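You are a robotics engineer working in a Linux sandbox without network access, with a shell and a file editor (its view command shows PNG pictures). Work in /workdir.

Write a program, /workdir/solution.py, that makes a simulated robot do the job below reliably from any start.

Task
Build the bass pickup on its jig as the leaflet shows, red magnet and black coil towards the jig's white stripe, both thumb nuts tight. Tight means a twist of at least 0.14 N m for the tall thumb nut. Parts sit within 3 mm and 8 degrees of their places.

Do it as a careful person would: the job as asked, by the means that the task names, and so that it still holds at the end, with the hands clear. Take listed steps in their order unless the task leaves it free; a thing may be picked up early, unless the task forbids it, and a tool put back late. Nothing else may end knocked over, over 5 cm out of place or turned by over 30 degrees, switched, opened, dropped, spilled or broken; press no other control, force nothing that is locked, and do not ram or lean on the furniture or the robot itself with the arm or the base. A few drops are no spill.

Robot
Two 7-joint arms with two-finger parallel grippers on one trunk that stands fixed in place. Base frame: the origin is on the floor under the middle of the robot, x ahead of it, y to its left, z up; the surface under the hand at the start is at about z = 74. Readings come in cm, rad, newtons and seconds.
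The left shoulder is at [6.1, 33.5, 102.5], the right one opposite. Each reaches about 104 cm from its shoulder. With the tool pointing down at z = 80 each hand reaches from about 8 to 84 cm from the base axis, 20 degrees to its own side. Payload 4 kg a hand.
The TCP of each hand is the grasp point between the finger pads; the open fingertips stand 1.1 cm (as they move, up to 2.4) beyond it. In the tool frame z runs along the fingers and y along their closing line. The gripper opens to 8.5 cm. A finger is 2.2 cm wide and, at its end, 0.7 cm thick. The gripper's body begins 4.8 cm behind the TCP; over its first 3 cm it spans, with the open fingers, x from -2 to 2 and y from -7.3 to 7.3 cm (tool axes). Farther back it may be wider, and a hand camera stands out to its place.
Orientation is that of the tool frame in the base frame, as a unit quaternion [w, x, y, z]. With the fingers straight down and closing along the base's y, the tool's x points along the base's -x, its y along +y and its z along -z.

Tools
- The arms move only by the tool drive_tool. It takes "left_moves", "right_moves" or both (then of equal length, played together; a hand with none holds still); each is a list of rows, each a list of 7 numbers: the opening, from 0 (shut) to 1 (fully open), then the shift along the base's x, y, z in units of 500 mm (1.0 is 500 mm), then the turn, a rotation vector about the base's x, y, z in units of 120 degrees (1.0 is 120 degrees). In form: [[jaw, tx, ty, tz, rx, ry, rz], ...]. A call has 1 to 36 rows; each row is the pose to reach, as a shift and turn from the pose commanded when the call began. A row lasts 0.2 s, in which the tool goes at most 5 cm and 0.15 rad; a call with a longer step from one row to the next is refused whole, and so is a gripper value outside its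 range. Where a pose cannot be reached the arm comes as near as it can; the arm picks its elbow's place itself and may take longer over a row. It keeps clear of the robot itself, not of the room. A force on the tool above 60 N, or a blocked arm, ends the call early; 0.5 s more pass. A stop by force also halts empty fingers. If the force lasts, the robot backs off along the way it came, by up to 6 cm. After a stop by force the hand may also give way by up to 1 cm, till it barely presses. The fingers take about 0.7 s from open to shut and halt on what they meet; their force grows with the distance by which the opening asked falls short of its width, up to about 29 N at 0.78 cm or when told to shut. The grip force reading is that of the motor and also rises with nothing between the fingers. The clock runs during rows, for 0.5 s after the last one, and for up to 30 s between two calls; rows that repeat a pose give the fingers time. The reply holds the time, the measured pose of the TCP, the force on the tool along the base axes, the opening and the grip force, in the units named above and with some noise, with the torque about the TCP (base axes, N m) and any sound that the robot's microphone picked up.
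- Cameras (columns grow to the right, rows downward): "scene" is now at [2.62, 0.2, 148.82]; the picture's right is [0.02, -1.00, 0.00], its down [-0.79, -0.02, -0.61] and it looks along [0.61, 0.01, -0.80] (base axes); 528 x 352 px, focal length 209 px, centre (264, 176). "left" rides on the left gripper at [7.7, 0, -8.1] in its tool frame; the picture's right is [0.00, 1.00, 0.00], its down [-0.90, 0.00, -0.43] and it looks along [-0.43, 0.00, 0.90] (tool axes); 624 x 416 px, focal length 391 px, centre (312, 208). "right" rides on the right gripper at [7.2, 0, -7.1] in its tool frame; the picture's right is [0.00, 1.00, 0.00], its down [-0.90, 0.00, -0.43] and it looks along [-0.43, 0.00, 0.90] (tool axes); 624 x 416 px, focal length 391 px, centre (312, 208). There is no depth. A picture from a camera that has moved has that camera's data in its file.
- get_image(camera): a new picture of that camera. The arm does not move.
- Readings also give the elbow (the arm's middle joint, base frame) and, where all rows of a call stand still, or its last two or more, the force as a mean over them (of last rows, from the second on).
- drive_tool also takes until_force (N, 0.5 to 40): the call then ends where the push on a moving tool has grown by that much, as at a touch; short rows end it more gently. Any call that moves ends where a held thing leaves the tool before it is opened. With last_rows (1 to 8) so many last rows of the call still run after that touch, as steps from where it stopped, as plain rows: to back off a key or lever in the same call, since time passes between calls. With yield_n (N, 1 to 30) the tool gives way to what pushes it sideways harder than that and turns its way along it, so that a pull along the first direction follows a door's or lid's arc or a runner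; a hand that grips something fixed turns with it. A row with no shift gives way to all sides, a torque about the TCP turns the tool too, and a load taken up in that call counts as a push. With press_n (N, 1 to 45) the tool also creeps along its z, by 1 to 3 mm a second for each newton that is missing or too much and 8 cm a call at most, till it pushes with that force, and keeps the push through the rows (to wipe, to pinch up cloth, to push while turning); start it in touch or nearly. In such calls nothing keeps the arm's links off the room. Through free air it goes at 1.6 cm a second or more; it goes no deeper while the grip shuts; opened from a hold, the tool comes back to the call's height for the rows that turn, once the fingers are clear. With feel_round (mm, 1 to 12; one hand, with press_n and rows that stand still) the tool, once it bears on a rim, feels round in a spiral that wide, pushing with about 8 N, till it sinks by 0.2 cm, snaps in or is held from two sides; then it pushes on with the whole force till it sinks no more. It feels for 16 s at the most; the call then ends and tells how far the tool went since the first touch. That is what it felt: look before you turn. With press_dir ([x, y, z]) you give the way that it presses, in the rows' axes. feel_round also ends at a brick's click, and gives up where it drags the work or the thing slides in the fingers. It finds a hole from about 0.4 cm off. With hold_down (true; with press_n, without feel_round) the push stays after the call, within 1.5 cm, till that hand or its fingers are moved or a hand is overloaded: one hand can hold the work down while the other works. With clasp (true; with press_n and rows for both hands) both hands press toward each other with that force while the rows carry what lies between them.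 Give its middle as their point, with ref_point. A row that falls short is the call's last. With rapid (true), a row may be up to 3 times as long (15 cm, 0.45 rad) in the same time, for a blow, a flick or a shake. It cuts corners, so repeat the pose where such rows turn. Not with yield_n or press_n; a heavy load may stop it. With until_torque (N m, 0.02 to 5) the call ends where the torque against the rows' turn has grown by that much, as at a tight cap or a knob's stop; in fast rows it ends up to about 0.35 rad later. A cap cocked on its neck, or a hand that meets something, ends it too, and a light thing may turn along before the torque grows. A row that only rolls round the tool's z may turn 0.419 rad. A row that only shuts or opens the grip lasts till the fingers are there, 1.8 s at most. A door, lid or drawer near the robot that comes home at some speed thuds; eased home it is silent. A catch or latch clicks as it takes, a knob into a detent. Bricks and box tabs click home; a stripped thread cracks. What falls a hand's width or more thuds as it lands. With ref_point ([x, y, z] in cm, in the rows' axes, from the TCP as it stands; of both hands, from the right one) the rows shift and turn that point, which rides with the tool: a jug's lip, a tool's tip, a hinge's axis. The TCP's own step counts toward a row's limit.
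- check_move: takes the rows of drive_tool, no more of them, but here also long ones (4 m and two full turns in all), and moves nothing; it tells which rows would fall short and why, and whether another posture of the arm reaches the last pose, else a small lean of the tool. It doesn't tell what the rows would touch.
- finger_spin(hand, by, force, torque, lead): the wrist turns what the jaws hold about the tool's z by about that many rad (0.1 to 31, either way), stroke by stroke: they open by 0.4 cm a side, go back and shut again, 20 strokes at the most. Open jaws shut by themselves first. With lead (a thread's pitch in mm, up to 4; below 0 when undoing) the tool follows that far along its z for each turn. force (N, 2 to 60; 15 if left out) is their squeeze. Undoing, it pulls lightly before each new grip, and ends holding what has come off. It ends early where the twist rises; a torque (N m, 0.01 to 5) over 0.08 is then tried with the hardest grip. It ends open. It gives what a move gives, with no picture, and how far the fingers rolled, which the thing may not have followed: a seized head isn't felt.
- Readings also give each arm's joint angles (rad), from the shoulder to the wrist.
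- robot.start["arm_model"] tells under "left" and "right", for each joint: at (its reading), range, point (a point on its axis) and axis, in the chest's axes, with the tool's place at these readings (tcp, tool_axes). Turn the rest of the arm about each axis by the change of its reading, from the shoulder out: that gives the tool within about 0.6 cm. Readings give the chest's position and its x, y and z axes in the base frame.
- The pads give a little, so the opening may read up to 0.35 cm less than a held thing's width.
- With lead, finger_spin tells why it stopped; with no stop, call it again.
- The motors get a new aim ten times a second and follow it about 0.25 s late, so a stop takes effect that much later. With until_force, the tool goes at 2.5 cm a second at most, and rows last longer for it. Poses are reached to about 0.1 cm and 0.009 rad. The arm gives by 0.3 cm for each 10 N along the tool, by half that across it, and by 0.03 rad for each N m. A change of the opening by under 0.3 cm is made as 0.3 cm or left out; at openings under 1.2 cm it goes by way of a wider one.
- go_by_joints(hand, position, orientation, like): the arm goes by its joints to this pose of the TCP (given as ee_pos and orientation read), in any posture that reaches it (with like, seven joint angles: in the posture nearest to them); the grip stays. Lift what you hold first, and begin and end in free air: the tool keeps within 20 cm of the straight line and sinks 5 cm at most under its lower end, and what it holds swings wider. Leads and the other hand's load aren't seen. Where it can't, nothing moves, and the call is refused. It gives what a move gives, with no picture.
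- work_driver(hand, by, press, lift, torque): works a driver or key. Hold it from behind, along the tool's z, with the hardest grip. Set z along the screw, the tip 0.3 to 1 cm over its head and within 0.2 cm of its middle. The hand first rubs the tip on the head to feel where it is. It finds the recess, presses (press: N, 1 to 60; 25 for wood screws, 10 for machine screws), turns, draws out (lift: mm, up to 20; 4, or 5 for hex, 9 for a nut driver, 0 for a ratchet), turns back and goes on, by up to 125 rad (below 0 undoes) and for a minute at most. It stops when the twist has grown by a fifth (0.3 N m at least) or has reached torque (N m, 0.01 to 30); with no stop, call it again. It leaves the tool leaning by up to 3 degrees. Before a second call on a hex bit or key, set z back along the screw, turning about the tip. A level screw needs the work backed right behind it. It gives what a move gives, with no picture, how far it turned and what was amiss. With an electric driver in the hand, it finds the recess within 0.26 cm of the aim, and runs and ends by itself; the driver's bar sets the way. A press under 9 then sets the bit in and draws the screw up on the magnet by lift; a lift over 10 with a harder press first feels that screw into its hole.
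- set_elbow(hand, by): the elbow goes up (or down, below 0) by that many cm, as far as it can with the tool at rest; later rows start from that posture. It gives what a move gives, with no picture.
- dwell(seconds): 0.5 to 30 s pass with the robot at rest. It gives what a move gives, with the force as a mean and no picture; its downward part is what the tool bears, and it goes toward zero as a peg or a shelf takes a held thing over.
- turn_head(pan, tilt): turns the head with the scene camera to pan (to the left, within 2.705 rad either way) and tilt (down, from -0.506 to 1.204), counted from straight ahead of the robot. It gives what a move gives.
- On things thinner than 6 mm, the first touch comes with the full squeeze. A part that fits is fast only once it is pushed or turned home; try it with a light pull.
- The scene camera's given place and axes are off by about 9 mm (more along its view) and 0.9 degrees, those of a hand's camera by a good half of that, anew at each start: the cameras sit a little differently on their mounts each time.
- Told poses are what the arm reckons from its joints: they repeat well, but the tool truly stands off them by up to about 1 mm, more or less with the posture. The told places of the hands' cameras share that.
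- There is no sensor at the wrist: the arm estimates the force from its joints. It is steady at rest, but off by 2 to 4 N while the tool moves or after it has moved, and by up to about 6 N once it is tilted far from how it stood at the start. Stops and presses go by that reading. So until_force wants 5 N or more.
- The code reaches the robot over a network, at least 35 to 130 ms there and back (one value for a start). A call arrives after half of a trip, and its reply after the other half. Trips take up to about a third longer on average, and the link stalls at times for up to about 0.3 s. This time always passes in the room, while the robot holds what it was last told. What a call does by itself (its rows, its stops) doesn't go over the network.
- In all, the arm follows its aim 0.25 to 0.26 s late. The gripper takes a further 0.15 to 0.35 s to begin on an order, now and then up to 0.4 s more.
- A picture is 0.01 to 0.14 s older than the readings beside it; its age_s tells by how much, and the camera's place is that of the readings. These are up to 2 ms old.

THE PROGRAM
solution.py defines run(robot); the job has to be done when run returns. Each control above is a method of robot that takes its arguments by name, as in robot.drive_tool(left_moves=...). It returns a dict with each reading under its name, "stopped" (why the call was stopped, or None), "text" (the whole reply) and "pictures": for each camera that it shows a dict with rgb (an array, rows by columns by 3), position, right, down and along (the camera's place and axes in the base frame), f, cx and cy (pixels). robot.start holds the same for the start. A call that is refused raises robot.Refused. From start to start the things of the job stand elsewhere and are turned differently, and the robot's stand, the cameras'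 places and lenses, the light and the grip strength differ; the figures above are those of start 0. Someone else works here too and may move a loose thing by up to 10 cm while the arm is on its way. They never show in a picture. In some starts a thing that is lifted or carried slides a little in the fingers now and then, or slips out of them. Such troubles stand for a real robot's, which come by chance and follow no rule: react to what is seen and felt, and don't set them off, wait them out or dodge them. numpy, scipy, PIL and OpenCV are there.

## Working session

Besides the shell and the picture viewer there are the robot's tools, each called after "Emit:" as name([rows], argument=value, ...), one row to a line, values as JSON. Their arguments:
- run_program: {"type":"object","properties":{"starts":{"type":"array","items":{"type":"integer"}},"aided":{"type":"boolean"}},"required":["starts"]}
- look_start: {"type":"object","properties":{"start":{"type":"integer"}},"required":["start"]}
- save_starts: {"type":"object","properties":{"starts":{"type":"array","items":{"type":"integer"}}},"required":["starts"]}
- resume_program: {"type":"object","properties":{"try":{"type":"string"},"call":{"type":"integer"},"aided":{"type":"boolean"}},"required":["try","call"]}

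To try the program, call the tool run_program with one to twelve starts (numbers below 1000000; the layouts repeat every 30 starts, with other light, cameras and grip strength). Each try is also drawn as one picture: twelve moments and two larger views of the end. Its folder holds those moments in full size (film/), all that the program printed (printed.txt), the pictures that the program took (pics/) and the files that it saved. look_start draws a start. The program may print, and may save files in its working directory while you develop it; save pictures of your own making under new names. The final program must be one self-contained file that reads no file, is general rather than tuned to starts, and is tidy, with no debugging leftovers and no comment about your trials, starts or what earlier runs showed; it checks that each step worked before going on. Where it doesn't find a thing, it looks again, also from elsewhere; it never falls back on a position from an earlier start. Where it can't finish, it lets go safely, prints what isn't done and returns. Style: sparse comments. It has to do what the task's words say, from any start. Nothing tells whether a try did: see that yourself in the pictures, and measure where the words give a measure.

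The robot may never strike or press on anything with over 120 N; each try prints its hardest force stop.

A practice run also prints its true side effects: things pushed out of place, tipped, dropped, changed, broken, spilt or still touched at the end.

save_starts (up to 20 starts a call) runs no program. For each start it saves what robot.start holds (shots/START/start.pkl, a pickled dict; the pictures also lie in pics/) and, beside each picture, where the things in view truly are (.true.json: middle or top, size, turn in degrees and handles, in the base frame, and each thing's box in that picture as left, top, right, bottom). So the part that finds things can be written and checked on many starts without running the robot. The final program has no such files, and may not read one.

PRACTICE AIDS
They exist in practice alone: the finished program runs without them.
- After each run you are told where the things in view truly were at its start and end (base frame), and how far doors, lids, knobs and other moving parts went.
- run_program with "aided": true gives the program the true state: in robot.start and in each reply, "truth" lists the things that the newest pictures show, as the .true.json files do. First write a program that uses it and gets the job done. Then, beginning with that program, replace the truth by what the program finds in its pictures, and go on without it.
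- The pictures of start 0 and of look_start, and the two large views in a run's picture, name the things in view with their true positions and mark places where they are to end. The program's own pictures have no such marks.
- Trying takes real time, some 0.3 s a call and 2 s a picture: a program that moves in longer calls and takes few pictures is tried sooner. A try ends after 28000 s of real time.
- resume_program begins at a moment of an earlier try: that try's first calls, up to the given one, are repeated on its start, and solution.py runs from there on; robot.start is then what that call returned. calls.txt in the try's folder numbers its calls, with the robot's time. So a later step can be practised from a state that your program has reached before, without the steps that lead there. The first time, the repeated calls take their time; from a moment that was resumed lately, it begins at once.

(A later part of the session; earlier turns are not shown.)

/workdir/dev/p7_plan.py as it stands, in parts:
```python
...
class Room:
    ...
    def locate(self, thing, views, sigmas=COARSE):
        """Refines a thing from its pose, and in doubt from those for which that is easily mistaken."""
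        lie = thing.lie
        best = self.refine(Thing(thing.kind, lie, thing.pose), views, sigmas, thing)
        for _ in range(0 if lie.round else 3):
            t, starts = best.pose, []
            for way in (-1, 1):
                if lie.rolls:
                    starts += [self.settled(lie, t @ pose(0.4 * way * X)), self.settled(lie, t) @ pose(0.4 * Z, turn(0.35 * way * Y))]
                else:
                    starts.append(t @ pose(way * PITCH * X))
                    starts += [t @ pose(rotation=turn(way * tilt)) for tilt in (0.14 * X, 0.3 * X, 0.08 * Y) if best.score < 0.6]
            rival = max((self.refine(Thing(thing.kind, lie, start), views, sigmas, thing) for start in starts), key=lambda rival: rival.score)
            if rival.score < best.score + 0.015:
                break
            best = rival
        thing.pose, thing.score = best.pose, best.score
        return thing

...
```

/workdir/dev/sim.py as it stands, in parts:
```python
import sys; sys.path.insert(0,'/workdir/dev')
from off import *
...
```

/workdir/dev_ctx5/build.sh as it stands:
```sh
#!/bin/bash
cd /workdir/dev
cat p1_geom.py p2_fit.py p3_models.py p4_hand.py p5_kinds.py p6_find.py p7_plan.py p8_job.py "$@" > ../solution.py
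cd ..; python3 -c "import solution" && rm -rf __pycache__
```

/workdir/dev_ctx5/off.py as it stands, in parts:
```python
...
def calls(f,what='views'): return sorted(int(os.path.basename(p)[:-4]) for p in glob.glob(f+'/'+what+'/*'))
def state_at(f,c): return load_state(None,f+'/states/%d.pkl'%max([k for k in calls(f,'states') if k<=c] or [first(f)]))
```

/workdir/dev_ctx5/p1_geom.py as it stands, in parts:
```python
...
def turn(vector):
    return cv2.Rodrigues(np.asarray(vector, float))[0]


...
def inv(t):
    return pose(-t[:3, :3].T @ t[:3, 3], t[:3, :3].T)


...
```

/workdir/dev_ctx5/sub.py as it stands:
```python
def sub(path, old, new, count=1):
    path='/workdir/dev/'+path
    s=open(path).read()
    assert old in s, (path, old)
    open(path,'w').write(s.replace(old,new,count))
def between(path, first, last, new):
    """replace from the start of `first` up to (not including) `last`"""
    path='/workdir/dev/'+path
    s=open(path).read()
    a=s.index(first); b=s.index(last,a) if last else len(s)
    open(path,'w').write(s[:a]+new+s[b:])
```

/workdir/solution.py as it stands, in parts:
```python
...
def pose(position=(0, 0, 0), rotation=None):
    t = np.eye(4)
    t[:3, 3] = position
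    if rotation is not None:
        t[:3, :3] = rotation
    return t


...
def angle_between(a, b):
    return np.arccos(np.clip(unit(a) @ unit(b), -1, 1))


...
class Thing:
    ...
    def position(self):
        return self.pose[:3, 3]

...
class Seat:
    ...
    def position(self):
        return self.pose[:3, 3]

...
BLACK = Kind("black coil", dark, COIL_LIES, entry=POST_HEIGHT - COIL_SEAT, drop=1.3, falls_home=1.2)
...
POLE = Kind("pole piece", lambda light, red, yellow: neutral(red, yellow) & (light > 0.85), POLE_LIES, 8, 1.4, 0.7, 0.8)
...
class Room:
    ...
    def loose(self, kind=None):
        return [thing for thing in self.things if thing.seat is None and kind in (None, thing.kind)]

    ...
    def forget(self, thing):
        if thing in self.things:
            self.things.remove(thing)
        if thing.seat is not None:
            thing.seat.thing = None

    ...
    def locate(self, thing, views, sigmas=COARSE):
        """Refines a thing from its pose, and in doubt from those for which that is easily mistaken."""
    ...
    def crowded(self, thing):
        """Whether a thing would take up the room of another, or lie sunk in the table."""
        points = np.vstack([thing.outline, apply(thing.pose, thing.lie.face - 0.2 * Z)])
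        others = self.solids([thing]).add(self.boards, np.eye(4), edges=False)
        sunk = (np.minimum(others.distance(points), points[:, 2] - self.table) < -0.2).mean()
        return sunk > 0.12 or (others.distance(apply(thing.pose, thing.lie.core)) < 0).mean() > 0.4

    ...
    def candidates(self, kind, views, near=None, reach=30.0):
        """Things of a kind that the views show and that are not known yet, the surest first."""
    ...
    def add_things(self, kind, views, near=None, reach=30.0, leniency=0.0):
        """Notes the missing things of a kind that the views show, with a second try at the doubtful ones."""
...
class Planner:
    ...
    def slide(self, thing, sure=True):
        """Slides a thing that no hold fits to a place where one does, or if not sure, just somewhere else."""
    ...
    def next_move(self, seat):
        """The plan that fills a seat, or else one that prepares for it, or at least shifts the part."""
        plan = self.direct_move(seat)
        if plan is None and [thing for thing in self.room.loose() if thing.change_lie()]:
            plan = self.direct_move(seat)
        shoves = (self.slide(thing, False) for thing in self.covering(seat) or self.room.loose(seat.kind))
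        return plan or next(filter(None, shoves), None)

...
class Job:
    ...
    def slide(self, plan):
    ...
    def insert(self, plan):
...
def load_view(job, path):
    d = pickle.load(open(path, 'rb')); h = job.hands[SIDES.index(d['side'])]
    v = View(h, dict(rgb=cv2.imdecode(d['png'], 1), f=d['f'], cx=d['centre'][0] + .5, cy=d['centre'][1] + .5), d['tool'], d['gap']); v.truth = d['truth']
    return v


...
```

```bash
cd /workdir; cat dev/p4_hand.py dev/p6_find.py; cat dev/drops.py; grep -n "c18[0-9]\|c19[0-9]\|c2[0-5][0-9] " runs/028_start101/log.txt | cut -c1-220 | head -70
```

```text
# ---------------------------------------------------------------- arms

class Trouble(Exception):
    """A step did not work out."""


LENS = np.array([7.7, 0, -8.05])
HOME_TURN = np.diag([-1.0, 1.0, -1.0])


def upright(position, yaw, lean=0.0):
    """A tool pose with the fingers down and the camera looking along yaw; lean tips the fingers that way."""
    return pose(position, turn(yaw * Z) @ turn(-lean * Y) @ HOME_TURN)


def way_out(tool):
    """The most upward direction along the finger pads."""
    return unit(Z - tool[:3, 1] * tool[2, 1])


def between(a, b, shift=3.5, angle=0.13, way=None):
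    """Poses from a (left out) to b. way is the turn about the vertical that is to be part of it."""
    if way is None:
        way = 0.0
    rest = turn_of(b[:3, :3] @ (turn(way * Z) @ a[:3, :3]).T)
    line = b[:3, 3] - a[:3, 3]
    count = int(max(1, np.ceil(np.linalg.norm(line) / shift), np.ceil((abs(way) + np.linalg.norm(rest)) / angle)))
    own = (turn(way * Z) @ a[:3, :3]).T @ rest
    return [pose(a[:3, 3] + s * line, turn(s * way * Z) @ a[:3, :3] @ turn(s * own))
            for s in np.arange(1, count + 1) / count]


class Arm:
    """The kinematics of one arm."""

    def __init__(self, model, chest):
        self.rest = np.array(model["at"])
        self.limits = np.array(model["range"])
        self.points = apply(chest, model["point"])
        self.axes = unit(np.array(model["axis"]) @ chest[:3, :3].T)
        tool = Rotation.from_matrix(np.array(model["tool_axes"]).T).as_matrix()
        self.tool = chest @ pose(model["tcp"], tool)
        self.shoulder, self.wrist = self.points[1], apply(inv(self.tool), self.points[5])
        self.span = np.linalg.norm(np.diff(self.points[[1, 3, 5]], axis=0), axis=1).sum()

    def forward(self, q):
        """The tool's pose, its Jacobian and a point on each joint."""
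        r, p = np.eye(3), np.zeros(3)
        points, axes = np.empty((7, 3)), np.empty((7, 3))
        for i in range(7):
            points[i], axes[i] = r @ self.points[i] + p, r @ self.axes[i]
            r = r @ turn(self.axes[i] * (q[i] - self.rest[i]))
            p = points[i] - r @ self.points[i]
        t = pose(p, r) @ self.tool
        return t, np.vstack([np.cross(axes, t[:3, 3] - points).T / 30, axes.T]), points

    def reach(self, target, q, free=np.ones(7), rounds=25):
        q = np.array(q, float)
        for _ in range(rounds):
            t, jacobian, _ = self.forward(q)
            error = np.r_[(target[:3, 3] - t[:3, 3]) / 30, cv2.Rodrigues(target[:3, :3] @ t[:3, :3].T)[0].ravel()]
            if np.abs(error).max() < 2e-3:
                return q
            j = jacobian * free
            step = j.T @ np.linalg.solve(j @ j.T + 1e-3 * np.eye(6), error)
            blocked = (q + step - self.limits[:, 1] > -0.07) & (step > 0) | (q + step - self.limits[:, 0] < 0.07) & (step < 0)
            if free.all() and blocked.sum() == 1:
                j = jacobian * ~blocked
                step = j.T @ np.linalg.solve(j @ j.T + 1e-3 * np.eye(6), error)
            q += step * min(1, 0.7 / np.abs(step).max())
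        return None

    def margin(self, q):
        """How far the joints are from their stops and from a stretched elbow or wrist."""
        return min((q - self.limits[:, 0]).min(), (self.limits[:, 1] - q).min(), abs(q[5]) - 0.1, q[3] - 0.15)

    def posture(self, target):
        """Joint angles for a tool pose with the elbow high, and their cost; None if out of reach."""
        if np.linalg.norm(apply(target, self.wrist) - self.shoulder) > self.span:
            return None
        q = self.rest.copy()
        q[[1, 2, 3, 4, 5]] = 0.7, 0, 1.4, 0, 1.0
        arm, aim = self.forward(q)[0][:3, 3] - self.points[0], target[:3, 3] - self.points[0]
        q[0] += self.axes[0, 2] * wrap(np.arctan2(aim[1], aim[0]) - np.arctan2(arm[1], arm[0]))
        t, jacobian, _ = self.forward(q)
        own = t[:3, :3].T @ target[:3, :3]
        q[6] += np.sign(jacobian[3:, 6] @ t[:3, 2]) * np.arctan2(own[1, 0] - own[0, 1], own[0, 0] + own[1, 1])
        best = None
        for swivel in (0, 0.5, -0.5, 1.0, -1.0):
            if best is not None and best[1] <= 0.5 * swivel ** 2:
                break
            q[2] = swivel
            found = self.reach(target, q, np.arange(7) != 2)
            if found is None:
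                if swivel == 0 and np.linalg.norm(aim) > 70:
                    break
                continue
            if swivel == 0:
                q = found.copy()
            if found[5] < 0:
                found[[4, 5, 6]] = found[4] + np.pi, -found[5], found[6] + np.pi
            found = wrap(found)
            margin = self.margin(found)
            cost = 0.5 * swivel ** 2 + 12 * max(0, 0.45 - margin) ** 2
            if margin > 0.1 and found[1] > -0.3 and abs(found[4]) < 2.3 and (best is None or cost < best[1]):
                best = found, cost
        return best

    def follow(self, q, path):
        """The joint angles at the end of a path; None if it cannot be followed."""
        least = min(0.02, self.margin(q) - 0.03)
        for t in path:
            q = self.reach(t, q, rounds=8)
            if q is None or self.margin(q) < least:
                return None
        return q


class Hand:
    def __init__(self, robot, side):
        self.robot, self.side = robot, side
        self.sign = 1 if side == "left" else -1
        start = robot.start
        self.arm = Arm(start["arm_model"][side], pose(start["chest position"], np.array(start["chest axes"]).T))
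        self.reading = {}
        self.note(start)
        self.told_turn = self.tool[:3, :3].T @ self.camera_turn(start["pictures"][side])
        self.nominal = pose(LENS, self.told_turn)
        self.mount = self.nominal.copy()
        self.jaw, self.load, self.failures = 1.0, None, []
        self.grey = np.full(3, 150.0)

    @staticmethod
    def camera_turn(picture):
        return Rotation.from_matrix(np.column_stack([picture[k] for k in ("right", "down", "along")])).as_matrix()

    def note(self, reply):
        self.reading.update({k[len(self.side) + 1:]: v for k, v in reply.items() if k.startswith(self.side + "_")})
        w, x, y, z = self.reading["orientation"]
        self.tool = pose(self.reading["ee_pos"], Rotation.from_quat([x, y, z, w]).as_matrix())
        self.joints, self.gap = np.array(self.reading["joint angles"]), self.reading["finger_gap"]
        self.stopped, self.text = reply.get("stopped"), reply.get("text", "")

    def drive(self, path, gap=None, rest=0, **options):
        """Follows the poses and stays at the last for some rows. False if the move was cut short."""
        if gap is not None:
            self.jaw = float(np.clip(gap / FULL_GAP, 0, 1))
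        origin, path = self.tool, list(path) + [path[-1]] * rest
        while path:
            steps = []
            while path and len(steps) < 36 and np.linalg.norm(difference(path[0], origin)[3:]) < 2.9:
                last = path.pop(0)
                steps.append(difference(last, origin))
            rows = [[self.jaw, *(s[:3] / 50).tolist(), *(s[3:] / np.radians(120)).tolist()] for s in steps]
            self.note(self.robot.drive_tool(**{self.side + "_moves": rows}, **options))
            if self.stopped:
                return False
            origin = last
        return True

    def move(self, target, gap=None, rest=2, shift=3.5, **options):
        return self.drive(between(self.tool, target, shift), gap, rest, **options)

    def grip(self, gap):
        self.drive([self.tool], gap)

    def near(self, target, shift=0.4, angle=0.04):
        error = difference(target, self.tool)
        return np.linalg.norm(error[:3]) < shift and np.linalg.norm(error[3:]) < angle

    def swing(self, target, joints):
        x, y, z, w = Rotation.from_matrix(target[:3, :3]).as_quat().tolist()
        try:
            self.note(self.robot.go_by_joints(hand=self.side, position=target[:3, 3].tolist(),
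                                              orientation=[w, x, y, z], like=joints.tolist()))
        except self.robot.Refused as refusal:
            raise Trouble(f"the {self.side} arm cannot change its posture: {refusal}") from None

    def paths(self, target, free):
        """The lowest free path up, across and down, for either way of turning."""
        quaternion = Rotation.from_matrix(target[:3, :3] @ self.tool[:3, :3].T).as_quat()
        way = wrap(2 * np.arctan2(quaternion[2], quaternion[3]))
        for angle in (way, way - np.sign(way) * 2 * np.pi):
            for lift in (None, 0, 1.5, 3, 5, 8, 12):
                height = 0 if lift is None else max(self.tool[2, 3], target[2, 3]) + lift
                up, over = (shifted(t, max(0, height - t[2, 3]) * Z) for t in (self.tool, target))
                if all(free(t) for t in [up] + between(up, over, 1.8, 0.15, angle)):
                    rise = between(self.tool, up, 2.5) if up[2, 3] > self.tool[2, 3] + 0.1 else []
                    sink = between(over, target, 2.0) if over[2, 3] > target[2, 3] + 0.1 else []
                    yield rise + between(up, over, 3.5 if self.load is None else 1.5, way=angle) + sink
                    break

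    def glide(self, target, free, gap, posture, leeway):
        """Goes to a pose if a free path leaves the arm near the given posture. False if it is not there afterwards."""
        for path in self.paths(target, free):
            joints = self.arm.follow(self.joints, path)
            if joints is not None and np.abs(joints - posture).max() < leeway:
                self.carry(path, gap)
                return self.near(target, 0.5, 0.05)
        return False

    def travel(self, target, free, gap=None):
        """Takes the tool to a pose through the poses that count as free, if need be by way of a clear place."""
        goal = self.arm.posture(target)
        if goal is None:
            raise Trouble(f"the {self.side} arm cannot reach {target[:3, 3].round()}")
        if self.glide(target, free, gap, goal[0], 1.5):
            return
        log("via clearing", self.side, self.load is not None, self.stopped, difference(target, self.tool))
        middle = (self.tool[:3, 3] + target[:3, 3]) / 2
        clearing = np.array([np.clip(middle[0], 42, 52), np.clip(middle[1], -25 if self.sign < 0 else -5, 12), TABLE + 12])
        back = pose(clearing, self.tool[:3, :3])
        high = shifted(self.tool, max(4, TABLE + 19 - self.tool[2, 3]) * Z)
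        self.carry(next(self.paths(back, free), None) or between(self.tool, high, 2.0) + between(high, back, 2.0), gap)
        if self.glide(target, free, gap, goal[0], 1.5):
            return
        turned = pose(clearing + 7 * Z, target[:3, :3])
        posture = self.arm.posture(turned)
        if posture is not None and not self.glide(turned, free, gap, posture[0], 0.5):
            self.carry(between(self.tool, pose(turned[:3, 3], self.tool[:3, :3]), 1.5), gap)
            log("swing")
            self.swing(turned, posture[0])
        if not self.glide(target, free, gap, goal[0], np.inf):
            raise Trouble(f"the {self.side} arm finds no way to {target[:3, 3].round()}")

    def holding(self):
        return self.load is not None and self.gap > max(self.load.width - 0.45, self.load.width / 2)

    def carry(self, path, gap=None, **options):
        self.drive(path, gap, rest=2, **options)
        if self.load is not None and not self.holding():
            log("slip", self.stopped, self.gap, self.tool[:3, 3])
            raise Trouble(f"the {self.load.thing.kind.name} slipped out of the fingers")

    def look(self):
        picture = self.robot.get_image(camera=self.side)["pictures"][self.side]
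        tool = pose(self.tool[:3, 3], self.camera_turn(picture) @ self.told_turn.T)
        return View(self, picture, tool, self.gap)

    def aimed(self, point, distance, yaw, slant):
        """The tool pose from which the camera sees a point in mid-picture, looking along yaw and slant off plumb."""
        lean = slant - np.arccos(self.nominal[2, 2])
        camera = upright((0, 0, 0), yaw, lean) @ self.nominal
        return upright(point - distance * camera[:3, 2] - camera[:3, 3], yaw, lean)


# ---------------------------------------------------------------- finding things

SCALE = 7.0


class Chart:
    """A view redrawn as seen from straight above on a level plane, with its edges by direction."""

    def __init__(self, view, z, middle=None, reach=30.0):
        corners = view.on_plane(np.array([(0, 0), (0, 1), (1, 0), (1, 1)]) * view.size, z)[:, :2]
        middle = view.on_plane(view.centre, z)[:2] if middle is None else middle[:2]
        self.low = np.maximum(corners.min(0), middle - reach)
        size = np.maximum((np.minimum(corners.max(0), middle + reach) - self.low) * SCALE, 2).astype(int)
        self.view, self.z = view, z
        points = self.point(np.stack(np.meshgrid(np.arange(size[0]), np.arange(size[1])), -1))
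        shrink = view.f / (view.camera[2, 3] - z) / SCALE
        image = view.redraw(points, 0.4 * shrink)
        self.tones = view.tones(image)
        light = cv2.GaussianBlur(image[..., :3].max(2), (0, 0), 2)[..., None] + 40
        gx, gy = (cv2.Scharr(image[..., :3], -1, *d) / (32 * light) for d in ((1, 0), (0, 1)))
        edges = np.dstack([(gx * gx - gy * gy).sum(2), (2 * gx * gy).sum(2)])
        strength = np.sqrt(np.linalg.norm(edges, axis=2, keepdims=True)) + 1e-6
        valid = cv2.erode(image[..., 3], np.ones((3, 3), np.uint8))[..., None] > 250
        edges = (valid * edges / (strength ** 2 + 0.045 ** 2)).astype(np.float32)
        self.edges = np.moveaxis(valid * (edges - cv2.GaussianBlur(edges, (0, 0), 3.5)), 2, 0)

    def point(self, cells):
        xy = self.low + cells / SCALE
        return np.concatenate([xy, np.full_like(xy[..., :1], self.z)], -1)


class Ground:
    """All views redrawn on one level grid."""
    CELL = 0.25

    def __init__(self, views, z):
        self.points = np.stack(np.meshgrid(np.arange(32, 100, self.CELL), np.arange(-70, 60, self.CELL), [z]), -1)[:, :, 0]
        images = [view.redraw(self.points, 1.0) for view in views]
        self.tones = [view.tones(image) for view, image in zip(views, images)]
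        self.sight = np.array([cv2.erode(image[..., 3], np.ones((5, 5))) > 250 for image in images])

    def patches(self, test, share, allowed=True):
        """The outlines of the wide patches that pass a test in this share of the views."""
        passed = (np.array([test(*tones) for tones in self.tones]) & self.sight).sum(0)
        mask = ((passed > share * self.sight.sum(0)) & allowed).astype(np.uint8)
        mask = ndimage.binary_fill_holes(cv2.morphologyEx(mask, cv2.MORPH_CLOSE, np.ones((4, 4), np.uint8)))
        mask = cv2.morphologyEx(mask.astype(np.uint8), cv2.MORPH_OPEN, cv2.getStructuringElement(cv2.MORPH_ELLIPSE, (15, 15)))
        contours = cv2.findContours(mask, cv2.RETR_EXTERNAL, cv2.CHAIN_APPROX_NONE)[0]
        return [(self.points[0, 0, :2] + contour[:, 0] * self.CELL).astype(np.float32) for contour in contours]


def front_edge(rim):
    """The pose of the middle of a leaflet's foot, and its length, from the outline of its patch."""
    rim = rim[np.argsort(rim[:, 0])]
    front = rim[np.unique(rim[:, 1], return_index=True)[1]]
    lines = []
    for yaw in np.radians(np.arange(-15, 15.1, 0.5)):
        x = front @ (np.cos(yaw), np.sin(yaw))
        closeness = np.exp(-((x[:, None] - x) / 0.3) ** 2).sum(1)
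        lines.append((closeness.max(), yaw, x[closeness.argmax()]))
    _, yaw, depth = max(lines)
    x, y = (front @ turn(yaw * Z)[:2, :2]).T
    along = y[x < depth + 0.5]
    if np.ptp(along) < LEAFLET_WIDTH - 1:
        along = y[x < depth + 2.5]
    return flat(0, 0, 0, yaw) @ flat(depth, (along.min() + along.max()) / 2, 0), np.ptp(along)


def scan(charts, lie, count, least, colour=None, yaws=None):
    """For each chart the best (score, chart, point, yaw) at which the outline of a lie fits its edges."""
    if yaws is None:
        period = 2 * np.pi / len(lie.twins)
        yaws = period * spread(period, min(0.36 / lie.radius, 0.26))
    size = np.max([chart.edges.shape[1:] for chart in charts], axis=0)
    size = [fft.next_fast_len(int(max(n, 2 * lie.radius * SCALE) + 8), True) for n in size]
    spectra = fft.rfft2(np.array([np.pad(chart.edges, [(0, 0), *((0, a - b) for a, b in zip(size, chart.edges.shape[1:]))])
                                  for chart in charts]))
    best = np.full((len(charts), *size), -1, np.float32)
    turned = np.zeros_like(best)
    for yaw in yaws:
        cells = -(lie.plan @ turn(yaw * Z).T)[:, :2] * SCALE
        pattern = np.zeros((2, *size), np.float32)
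        for corner, (k, wave) in itertools.product(itertools.product((0, 1), repeat=2), enumerate((np.cos, np.sin))):
            cell = np.floor(cells).astype(int) + corner
            share = np.prod(1 - np.abs(cells - cell), axis=1) / len(cells)
            np.add.at(pattern[k], (cell[:, 1], cell[:, 0]), share * wave(2 * (lie.plan_normals + yaw)))
        pattern = fft.rfft2(pattern)
        for spectrum, top, way in zip(spectra, best, turned):
            score = fft.irfft2(spectrum[0] * pattern[0] + spectrum[1] * pattern[1], size)
            way[score > top] = yaw
            np.maximum(top, score, out=top)
    found = []
    for chart, top, way in zip(charts, best, turned):
        if colour is not None:
            share = cv2.GaussianBlur(colour(*chart.tones).astype(np.float32), (0, 0), SCALE * min(0.15 * lie.radius, 0.3))
            top = top[:share.shape[0], :share.shape[1]] * (share > 0.4)
        rows, columns = np.nonzero((top == cv2.dilate(top, np.ones((11, 11), np.uint8))) & (top > least))
        for k in np.argsort(-top[rows, columns])[:count]:
            r, c = rows[k], columns[k]
            found.append((top[r, c], chart, chart.point(np.array([c, r], float)), way[r, c]))
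    return sorted(found, key=lambda item: -item[0])


def colour_share(thing, views, screen=None):
    """How much of a thing's face has the colour of its kind."""
    face, shares = apply(thing.pose, thing.lie.face), []
    for view in views:
        seen = view.shows(face)
        if screen is not None:
            seen &= ~screen.hides(face, view.camera[:3, 3], 0.03)
        if seen.mean() > 0.25:
            u, v = view.pixels(face[seen]).round().astype(int).T
            shares.append((thing.lie.colour or thing.kind.colour)(*view.tones(view.rgb[v, u].astype(float))).mean())
    return np.mean(shares) if shares else 0.0


def turned_doubt(rotation, shifts, turns):
    """The covariance of a pose from standard deviations along the axes of a rotation."""
    axes = np.kron(np.eye(2), rotation[:3, :3])
    return axes @ np.diag(np.square([*shifts, *turns])) @ axes.T


def spot_jig(charts, count, yaws=None):
    """The best fit of the jig to the view of any one of the charts, or None."""
    fits = [fit(JIG.upright.shape, flat(*point, yaw) @ twin, [chart.view], (0.5, 0.5, 0.8, 0.03, 0.03, 0.03), COARSE)
            for _, chart, point, yaw in scan(charts, JIG.upright, 2, 0.1, JIG.colour, yaws)[:count]
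            for twin in (np.eye(4), flat(0, 0, 0, np.pi))[:2 if yaws is None else 1]]
    return max(fits, key=lambda result: result.score * min(1.0, result.seen / 0.7), default=None)


def calibrate(hand, views, jig):
    """Finds how the camera sits on the hand from several views of the jig, and returns the jig's pose."""
    shape, hand.mount = JIG.upright.shape, hand.nominal
    for sigmas in (None, MEDIUM, FINE):
        if sigmas is None:
            results = [spot_jig([Chart(view, jig[2, 3] + rise, jig[:3, 3], 14) for rise in (-1, 0, 1)], 4,
                                yaw_of(jig) + np.array([-0.025, 0, 0.025])) for view in views]
        else:
            results = [fit(shape, jig, [view], (0.5, 0.5, 0.8, 0.03, 0.03, 0.03), sigmas) for view in views]
        least = max([0.35] + [0.72 * result.score for result in results if result])
        fits = [(view, inv(view.camera) @ result.pose, np.linalg.inv(np.linalg.cholesky(
            result.covariance + np.diag(np.square([0.02] * 3 + [0.001] * 3)))))
            for view, result in zip(views, results) if result and result.score > least]
        log("calibrating", hand.side, [result.score for result in results if result])
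        if len(fits) < 3:
            raise Trouble(f"the {hand.side} camera saw too little of the jig")

        def errors(x):
            mount, t = nudged(hand.nominal, x[:6]), flat(*x[6:])
            return np.concatenate([weight @ difference(view.tool @ mount @ seen, t) for view, seen, weight in fits]
                                  + [x[:3] / 0.6, x[3:6] / 0.01, [(x[8] - TABLE - JIG_HEIGHT) / 0.06]])

        x = optimize.least_squares(errors, np.r_[np.zeros(6), jig[:3, 3], yaw_of(jig)], loss="soft_l1", f_scale=2).x
        hand.mount, jig = nudged(hand.nominal, x[:6]), flat(*x[6:])
    together = fit(shape, jig, views, LEVEL, ()).score
    log("calibrated", together, x[:6], x[6:])
    if together < 0.38:
        raise Trouble(f"the {hand.side} camera's views of the jig do not agree")
    return jig


DEV['limit'] = 850
_carry, _align = Hand.carry, Job.align
def align(self, plan):
    rng = DEV.setdefault('rng', np.random.default_rng(int(abs(self.room.jig.position.sum() + self.right.grey.sum()) * 1e4)))
    p = {PLATE: 0.3, RED: 0.4, BLUE: 0.4, BLACK: 0.45, CREAM: 0.45, POLE: 0.25, COVER: 0.5, NUT: 0.3}[plan.thing.kind]
    DEV['armed'] = rng.random() < p and plan.seat.tries < 4 and not DEV.get('just')
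    try: return _align(self, plan)
    finally: DEV['armed'] = False
def carry(self, path, gap=None, **options):
    if DEV.get('armed') and self.load is not None and len(path) > 5:
        DEV['armed'] = False
        k = int(np.clip(len(path) * DEV['rng'].uniform(0.35, 1.0) - 2, 2, len(path) - 2))
        self.drive(path[:k])
        self.drive(path[k:k + 3], self.load.width + 1.0, rest=2)
        self.grip(0)
        log('DROPPED', self.load.thing.kind.name, (self.tool @ self.load.pose)[:3, 3])
        path = [self.tool]
    return _carry(self, path, gap, **options)
Hand.carry, Job.align = carry, align
Job.tighten = lambda self, seat: self.tight.add(seat)
119:c182 inspect black coil [0.64] 0.60 [-0.05 -0.01 0.07|-0.032 0.008 -0.004]  T[[[66.00 -12.90 78.20] -76.00 33]] <o036=c180> <o037=c182>
120:c183 descended [-0.07 0.00 0.00|-0.001 -0.002 0.002] False 3.96 
121:c184 gripped 2.16 2.15 31.80 [3.20 2.80 -1.80] 
122:c188 DROPPED black coil [ 65.55 -11.3   79.87] 
123:c189 slip None 0.00 [ 65.78 -10.59  82.95] 
125:c196 board [68.08 11.53 73.97] 0.76 0.73 
126:c196 board [ 68.63 -32.43  73.97] 0.85 0.86 
127:c196 sits black coil 0.24 3.00 [-0.04  0.04  0.64] 0.52 0.75 0.00 jig 0.71 [-0.05 -0.01 -0.1 ] 
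128:c196 candidate black coil 0 0.66 0.42 [ 65.98 -11.82  77.16] 
129:c196 sits blue magnet 0.77 1.33 [0.09 0.06 0.04] 0.02 0.06 0.02 jig 0.71 [-0.05 -0.01 -0.1 ] 
130:c196 looked again [ 65.55 -11.3   74.98] [0 0 0 0 0 0 0 0]  <o038=c192> <o039=c194> <o040=c196>
132:c203 board [68.08 11.53 73.97] 0.73 0.71 
133:c203 board [ 68.63 -32.43  73.97] 0.85 0.91 
134:c203 sits black coil 0.27 2.93 [-0.03  0.03  0.48] 0.32 0.64 0.00 jig 0.73 [-0.05 -0.01 -0.09] 
135:c203 candidate black coil 0 0.71 0.50 [ 65.99 -11.82  77.1 ] 
136:c203 sits blue magnet 0.76 1.23 [0.08 0.05 0.03] 0.00 0.06 0.02 jig 0.73 [-0.05 -0.01 -0.09] 
137:c203 looked again [ 65.98 -11.82  74.98] [0 0 0 0 0 0 0 0]  <o041=c199> <o042=c201> <o043=c203>
139:c210 board [68.08 11.53 73.97] 0.75 0.71 
140:c210 board [ 68.63 -32.43  73.97] 0.86 0.91 
141:c210 sits black coil 0.27 2.93 [-0.03  0.01  0.53] 0.38 0.68 0.00 jig 0.71 [-0.04 -0.01 -0.07] 
142:c210 candidate black coil 0 0.70 0.58 [ 66.   -11.82  77.13] 
143:c210 sits blue magnet 0.74 1.26 [0.07 0.05 0.04] 0.01 0.06 0.02 jig 0.71 [-0.04 -0.01 -0.07] 
144:c210 looked again [ 65.99 -11.82  74.98] [0 0 0 0 0 0 0 0]  <o044=c206> <o045=c208> <o046=c210>
146:c217 board [68.08 11.53 73.97] 0.77 0.71 
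147:c217 board [ 68.63 -32.43  73.97] 0.85 0.90 
148:c217 sits black coil 0.28 2.93 [-0.03  0.03  0.47] 0.37 0.57 0.00 jig 0.72 [-0.04 -0.02 -0.09] 
149:c217 candidate black coil 0 0.70 0.66 [ 66.   -11.83  77.08] 
150:c217 sits blue magnet 0.77 1.11 [ 0.09  0.06 -0.02] -0.03 -0.01 0.01 jig 0.72 [-0.04 -0.02 -0.09] 
151:c217 looked again [ 66.   -11.82  74.98] [0 0 0 0 0 0 0 0]  <o047=c213> <o048=c215> <o049=c217>
153:c224 board [68.08 11.53 73.97] 0.77 0.70 
154:c224 board [ 68.63 -32.43  73.97] 0.84 0.91 
155:c224 sits black coil 0.28 2.93 [-0.03  0.04  0.5 ] 0.40 0.59 0.00 jig 0.72 [-0.05 -0.02 -0.1 ] 
156:c224 looked again [ 66.   -11.83  74.98] [0 0 1 0 0 0 0 0]  <o050=c220> <o051=c222> <o052=c224>
157:c237 candidate black coil 0 0.71 0.74 [ 66.05 -11.83  77.18] 
158:c237 candidate black coil 0 0.71 0.70 [ 66.05 -11.83  77.18] 
160:c244 board [68.08 11.53 73.97] 0.75 0.60 
161:c244 board [ 68.63 -32.43  73.97] 0.80 1.00 
162:c244 sits black coil 0.21 2.84 [-0.02 -0.13  0.1 ] 0.04 0.16 0.00 jig 0.69 [-0.01 -0.01 -0.02] 
163:c244 candidate black coil 0 0.69 0.76 [ 66.04 -11.82  77.12] 
164:c244 candidate black coil 0 0.28 0.36 [ 67.13 -11.79  77.3 ] 
165:c244 candidate black coil 0 0.28 0.36 [66.26 -9.67 76.77] 
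166:c244 candidate black coil 0 0.26 0.36 [ 67.14 -11.77  77.34] 
167:c244 looked again [ 66.05 -11.83  74.98] [0 0 1 0 0 0 0 0]  <o053=c240> <o054=c242> <o055=c244>
168:c256 candidate black coil 1 0.65 0.42 [ 67.31 -11.81  77.15] 
169:c256 PLAN black coil [ 67.31 -11.81  77.15] turn right 2.45 0.00 1.40 3.20 0.00 
170:c256 via clearing right False None [-16.90 -6.30 -6.27|1.023 -0.140 -1.899] 
```

```bash
cd /workdir; cat > /tmp/t4.py <<'E'
import sys; sys.path.insert(0,'/workdir/dev')
from sim import *
import solution
P=solution._print
f='/workdir/runs/028_start101'
P(calls(f,'states'))
job=state_at(f,189); room=job.room
P([(t.kind.name,t.position.round(1),t.seat is not None) for t in room.things if t.kind is not POLE])
room.forget(room.loose(BLACK)[0])
views=[load_view(job,f+'/views/%d.pkl'%c) for c in (192,194,196)]
found=room.candidates(BLACK,views,np.array([65.55,-11.3,74.98]),20)
P([(t.score,t.position.round(2),BLACK.lies.index(t.lie)) for t in found])
E
OMP_NUM_THREADS=1 timeout 300 python3 /tmp/t4.py
```

```text
[56, 74, 97, 120, 146, 164, 177, 256, 263, 284, 303, 321, 339, 357, 376, 394, 412, 430, 448, 466, 484, 496, 514, 529, 547, 561, 580, 592, 608]
[('cover', array([ 48. , -12.6,  73.9]), False), ('cream coil', array([ 57. , -15.5,  74. ]), False), ('thumb nut', array([ 44.2, -27.9,  74. ]), False), ('thumb nut', array([ 83.8, -37.4,  74. ]), False), ('base plate', array([ 66.6, -11. ,  75.2]), True), ('red magnet', array([ 65.6, -11. ,  75.3]), True), ('blue magnet', array([ 67.9, -10.9,  75.3]), True), ('black coil', array([ 65.7, -13. ,  77.5]), False)]
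[(np.float64(0.2790972589675519), array([ 66.43, -11.9 ,  77.57]), 0), (np.float64(0.1801452740931752), array([ 69.86, -14.48,  74.17]), 1), (np.float64(0.17971248899425826), array([69.86, -7.54, 74.36]), 1), (np.float64(0.14237619078107755), array([63.19, -3.79, 74.82]), 1), (np.float64(0.106512136112561), array([ 69.83, -14.39,  74.48]), 1)]
```

```bash
cd /workdir; cat > /tmp/t4.py <<'E'
import sys; sys.path.insert(0,'/workdir/dev')
from sim import *
import solution
P=solution._print
f='/workdir/runs/028_start101'
job=state_at(f,189); room=job.room
room.forget(room.loose(BLACK)[0])
views=[load_view(job,f+'/views/%d.pkl'%c) for c in (192,194,196)]
for near in ([65.55,-11.3,74.98],[65.5,-11.3,75],[66,-11.8,75],[65,-12,75]):
    for t in room.loose(BLACK): room.forget(t)
    room.add_things(BLACK,views,np.array(near),20,0.06)
    P(near,[(t.score,t.position.round(2),BLACK.lies.index(t.lie),np.degrees(angle_between(t.pose[:3,2],Z))) for t in room.loose(BLACK)])
    if room.loose(BLACK): keep=room.loose(BLACK)[0]
if not room.loose(BLACK): room.things.append(keep)
th=room.loose(BLACK)[0]
t0=time.time(); p=job.planner.slide(th,False); P(time.time()-t0,p and (p.cost,p.goal[:3,3],p.grasp))
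t0=time.time(); p=job.planner.next_move([s for s in job.seats if s.thing is None][0]); P(time.time()-t0,p.cost,p.hand.side,p.lie is BLACK.upright,p.level,p.grasp,th.pose, BLACK.lies.index(th.lie))
E
OMP_NUM_THREADS=1 timeout 500 python3 /tmp/t4.py
```

```text
[65.55, -11.3, 74.98] [(np.float64(0.6588037635796565), array([ 65.98, -11.82,  77.16]), 0, np.float64(38.05760575394842))]
[65.5, -11.3, 75] []
[66, -11.8, 75] []
[65, -12, 75] []
8.484958171844482 (np.float64(3.694060967476843), array([61.74, -7.57, 76.86]), array([[  1.  ,  -0.  ,   0.  ,  66.03],
       [ -0.  ,  -1.  ,   0.  , -11.82],
       [  0.  ,   0.  ,  -1.  ,  80.59],
       [  0.  ,   0.  ,   0.  ,   1.  ]]))
6.211885690689087 3.488598776316671 left True None [[  0.28  -0.59   0.76  64.12]
 [ -0.96  -0.17   0.22 -12.95]
 [ -0.    -0.79  -0.62  79.69]
 [  0.     0.     0.     1.  ]] [[  0.    -0.59  -0.81  67.26]
 [  0.98  -0.17   0.12 -11.83]
 [ -0.21  -0.79   0.58  77.08]
 [  0.     0.     0.     1.  ]] 1
```

```bash
cd /workdir; (OMP_NUM_THREADS=1 timeout 550 python3 dev/sim.py 0 20 24 1 6 > /tmp/s1.txt 2>&1 &  OMP_NUM_THREADS=1 timeout 550 python3 dev/sim.py 17 8 21 23 26 > /tmp/s2.txt 2>&1; wait); cat /tmp/s1.txt /tmp/s2.txt
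```

```text
0 T19 blac DRAG[ 0.3 -6.   0. ] r c1.3 l0 w3.0 t9; thum ASIDE r c3.9 l20 w4.6; thum ASIDE r c1.0 l0 w2.0
20 T12 crea DRAG[-1.1  5.9  0.6] r c2.6 l-15 w3.0; thum ASIDE r c2.4 l-10 w2.0
24 T18 blue ASIDE r c4.0 l-50 w1.1; blac DRAG[-0.2 -3.  -0.6] r c3.1 l-15 w3.0; blac  r c3.0 l-30 w2.1 t6; pole TURN r c1.0 l-48 w0.9
1 T11 red  ASIDE l c2.5 l0 w1.0; red  TURN r c0.9 l10 w7.4
6 T12 pole ASIDE r c0.8 l0 w0.9; pole TURN r c0.4 l-48 w0.9; thum ASIDE r c3.2 l-30 w2.0
17 T13 cove ASIDE l c4.4 l0 w5.2; thum ASIDE r c1.2 l0 w2.0
8 T15 crea  r c1.4 l0 w2.1 t7; pole TURN r c0.9 l-48 w0.9; thum ASIDE r c3.0 l0 w0.9; thum ASIDE r c3.0 l0 w2.0
21 T11 pole TURN r c1.1 l-48 w0.9; thum ASIDE r c1.2 l0 w2.0
23 T9 pole TURN l c1.3 l-48 w0.9
26 T15 blac  r c2.2 l-10 w2.1; crea  r c1.6 l-10 w2.1 t6; thum ASIDE r c2.7 l0 w2.0
```

```bash
cd /workdir; cp -r dev dev_ctx6; python3 - <<'E'
import sys; sys.path.insert(0,'/workdir/dev')
from sub import *
sub('p7_plan.py','''                    starts += [t @ pose(rotation=turn(way * tilt)) for tilt in (0.14 * X, 0.3 * X, 0.08 * Y) if best.score < 0.6]
''','''                    starts += [t @ pose(rotation=turn(way * tilt)) for tilt in (0.14 * X, 0.3 * X, 0.08 * Y) if best.score < 0.6]
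                    about = pose(lie.middle)
                    starts += [t @ about @ pose(rotation=turn(way * tilt)) @ inv(about) for tilt in (0.4 * X, 0.65 * X, 0.22 * Y) if best.score < 0.45]
''')
E
dev/build.sh harness.py; OMP_NUM_THREADS=1 timeout 500 python3 /tmp/t4.py 2>&1 | head -4
```

```text
[65.55, -11.3, 74.98] [(np.float64(0.6588037635796565), array([ 65.98, -11.82,  77.16]), 0, np.float64(38.05760575394842))]
[65.5, -11.3, 75] []
[66, -11.8, 75] []
[65, -12, 75] []
```

```bash
cd /workdir; cat > /tmp/t5.py <<'E'
import sys; sys.path.insert(0,'/workdir/dev')
from sim import *
import solution
P=solution._print
f='/workdir/runs/028_start101'
job=state_at(f,189); room=job.room
room.forget(room.loose(BLACK)[0])
for cs in ((192,194,196),(199,201,203)):
  views=[load_view(job,f+'/views/%d.pkl'%c) for c in cs]
  for near in ([65.55,-11.3,74.98],[65.5,-11.3,75],[66,-11.8,75],[65,-12,75]):
    found=room.candidates(BLACK,views,np.array(near),20)
    P(near,[(round(t.score,2),t.position.round(1),BLACK.lies.index(t.lie),round(np.degrees(angle_between(t.pose[:3,2],Z)))) for t in found[:4]])
    P('   ->',[(round(room.locate(t,views).score,2),t.position.round(1),round(np.degrees(angle_between(t.pose[:3,2],Z))),room.crowded(t)) for t in found[:3]])
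E
OMP_NUM_THREADS=1 timeout 560 python3 /tmp/t5.py 2>&1
```

```text
[65.55, -11.3, 74.98] [(np.float64(0.28), array([ 66.4, -11.9,  77.6]), 0, 18), (np.float64(0.18), array([ 69.9, -14.5,  74.2]), 1, 6), (np.float64(0.18), array([69.9, -7.5, 74.4]), 1, 9), (np.float64(0.14), array([63.2, -3.8, 74.8]), 1, 9)]
   -> [(np.float64(0.66), array([ 66. , -11.8,  77.2]), 38, np.False_), (np.float64(0.17), array([ 69.9, -12.6,  73.5]), 4, np.True_), (np.float64(0.17), array([69.9, -7.4, 73.9]), 9, np.True_)]
[65.5, -11.3, 75] [(np.float64(0.18), array([69.9, -7.6, 74.4]), 1, 8), (np.float64(0.18), array([69.9, -7.5, 74.3]), 1, 9)]
   -> [(np.float64(0.17), array([69.9, -7.4, 73.9]), 8, np.True_), (np.float64(0.17), array([69.9, -7.4, 73.9]), 9, np.True_)]
[66, -11.8, 75] [(np.float64(0.18), array([69.9, -7.5, 74.4]), 1, 9), (np.float64(0.18), array([ 69.9, -14.5,  74.2]), 1, 7), (np.float64(0.11), array([69.8, -7.6, 74.6]), 1, 8), (np.float64(0.1), array([ 69.8, -14.4,  74.5]), 1, 5)]
   -> [(np.float64(0.18), array([69.9, -7.4, 73.8]), 8, np.True_), (np.float64(0.17), array([ 69.9, -14.7,  73.8]), 6, np.True_), (np.float64(0.17), array([69.9, -7.2, 73.7]), 5, np.True_)]
[65, -12, 75] [(np.float64(0.18), array([69.9, -7.5, 74.4]), 1, 9), (np.float64(0.12), array([ 69.9, -14.5,  74.2]), 1, 5), (np.float64(0.11), array([69.8, -7.6, 74.6]), 1, 8), (np.float64(0.1), array([ 69.8, -14.4,  74.6]), 1, 5)]
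   -> [(np.float64(0.17), array([69.9, -7.4, 73.8]), 8, np.True_), (np.float64(0.18), array([ 69.9, -12.5,  73.6]), 5, np.True_), (np.float64(0.17), array([69.9, -7.2, 73.7]), 5, np.True_)]
[65.55, -11.3, 74.98] [(np.float64(0.38), array([ 66. , -13.6,  77.1]), 0, 35), (np.float64(0.28), array([ 66.6, -11.9,  77.5]), 0, 18), (np.float64(0.22), array([ 63.1, -14.5,  74.4]), 1, 11), (np.float64(0.2), array([63.1, -7.6, 74.2]), 1, 8)]
   -> [(np.float64(0.71), array([ 66. , -11.8,  77.1]), 38, np.False_), (np.float64(0.71), array([ 66. , -11.8,  77.1]), 38, np.False_), (np.float64(0.26), array([ 62.9, -14.5,  74. ]), 45, np.True_)]
[65.5, -11.3, 75] [(np.float64(0.28), array([ 66.6, -11.9,  77.6]), 0, 19), (np.float64(0.16), array([69.9, -7.5, 74.3]), 1, 5), (np.float64(0.14), array([63.2, -8.1, 75. ]), 1, 8), (np.float64(0.14), array([ 68.4, -13.1,  75.1]), 1, 4)]
   -> [(np.float64(0.71), array([ 66. , -11.8,  77.1]), 38, np.False_), (np.float64(0.17), array([69.9, -7.3, 73.9]), 7, np.True_), (np.float64(0.24), array([63. , -7.4, 73.9]), 44, np.True_)]
[66, -11.8, 75] [(np.float64(0.28), array([ 66.6, -11.9,  77.5]), 0, 18), (np.float64(0.16), array([63.2, -4.2, 75.3]), 1, 20), (np.float64(0.14), array([63.1, -7.2, 74.3]), 1, 8), (np.float64(0.13), array([69.9, -7.5, 74.3]), 1, 5)]
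   -> [(np.float64(0.71), array([ 66. , -11.8,  77.1]), 38, np.False_), (np.float64(0.2), array([63.1, -7.7, 73.8]), 11, np.True_), (np.float64(0.2), array([63.1, -7.4, 74. ]), 9, np.True_)]
[65, -12, 75] [(np.float64(0.27), array([ 66.6, -11.9,  77.5]), 0, 17), (np.float64(0.22), array([ 63.1, -14.5,  74.4]), 1, 11), (np.float64(0.16), array([63.2, -4.3, 75.4]), 1, 23), (np.float64(0.15), array([69.9, -7.5, 74.3]), 1, 5)]
   -> [(np.float64(0.71), array([ 66. , -11.8,  77.1]), 38, np.False_), (np.float64(0.23), array([ 63.1, -14.5,  73.9]), 10, np.True_), (np.float64(0.16), array([63.2, -3.9, 75.4]), 25, np.False_)]
```

```bash
cd /workdir; cp dev_ctx6/p7_plan.py dev/p7_plan.py; ls runs | sed 's/_start.*//' | sort | uniq -c | tail -12; ls runs/021_start2 | head -20; for s in 2 3 5 7; do echo == $s; tail -5 runs/021_start$s/printed.txt | cut -c1-200; done; grep -l "board moved" runs/02[5-8]*/log.txt; grep -h "board moved" runs/02[5-8]*/log.txt | head
```

```text
      1 017
      1 018
      1 019
      1 020
      4 021
     12 022
     12 023
      2 024
      4 025
      8 026
      8 027
      8 028
calls.txt
film
film.png
log.txt
o001.jpg
o002.jpg
o003.jpg
o004.jpg
o005.jpg
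o006.jpg
o007.jpg
o008.jpg
o009.jpg
o010.jpg
o011.jpg
o012.jpg
o013.jpg
o014.jpg
o015.jpg
o016.jpg
== 2
c70 the base plate slipped out of the fingers; looking again
c344 the cover is not home; looking again
c612 Stopped: the base plate could not be put in its place
c613 Not done: base plate not in place, black coil not in place, cream coil not in place, cover not in place, thumb nut not in place, thumb nut not in place, thumb nut not tight, thumb nut not tight
c613 real time 1348 s, cpu 174 s
== 3
c83 the red magnet is not where it was seen; looking again
c470 The pickup is built.
c470 real time 1636 s, cpu 133 s
== 5
c406 there is no way to take the black coil; looking again
c423 there is no way to take the black coil; looking again
c434 Stopped: the black coil could not be put in its place
c437 Not done: black coil not in place, cream coil not in place, pole piece not in place, pole piece not in place, pole piece not in place, pole piece not in place, pole piece not in place, pole piece
c437 real time 1237 s, cpu 334 s
== 7
c71 there is no way to take the base plate; looking again
c266 there is no way to take the base plate; looking again
c277 Stopped: the base plate could not be put in its place
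c280 Not done: base plate not in place, red magnet not in place, blue magnet not in place, black coil not in place, cream coil not in place, pole piece not in place, pole piece not in place, pole piec
c280 real time 698 s, cpu 114 s
```

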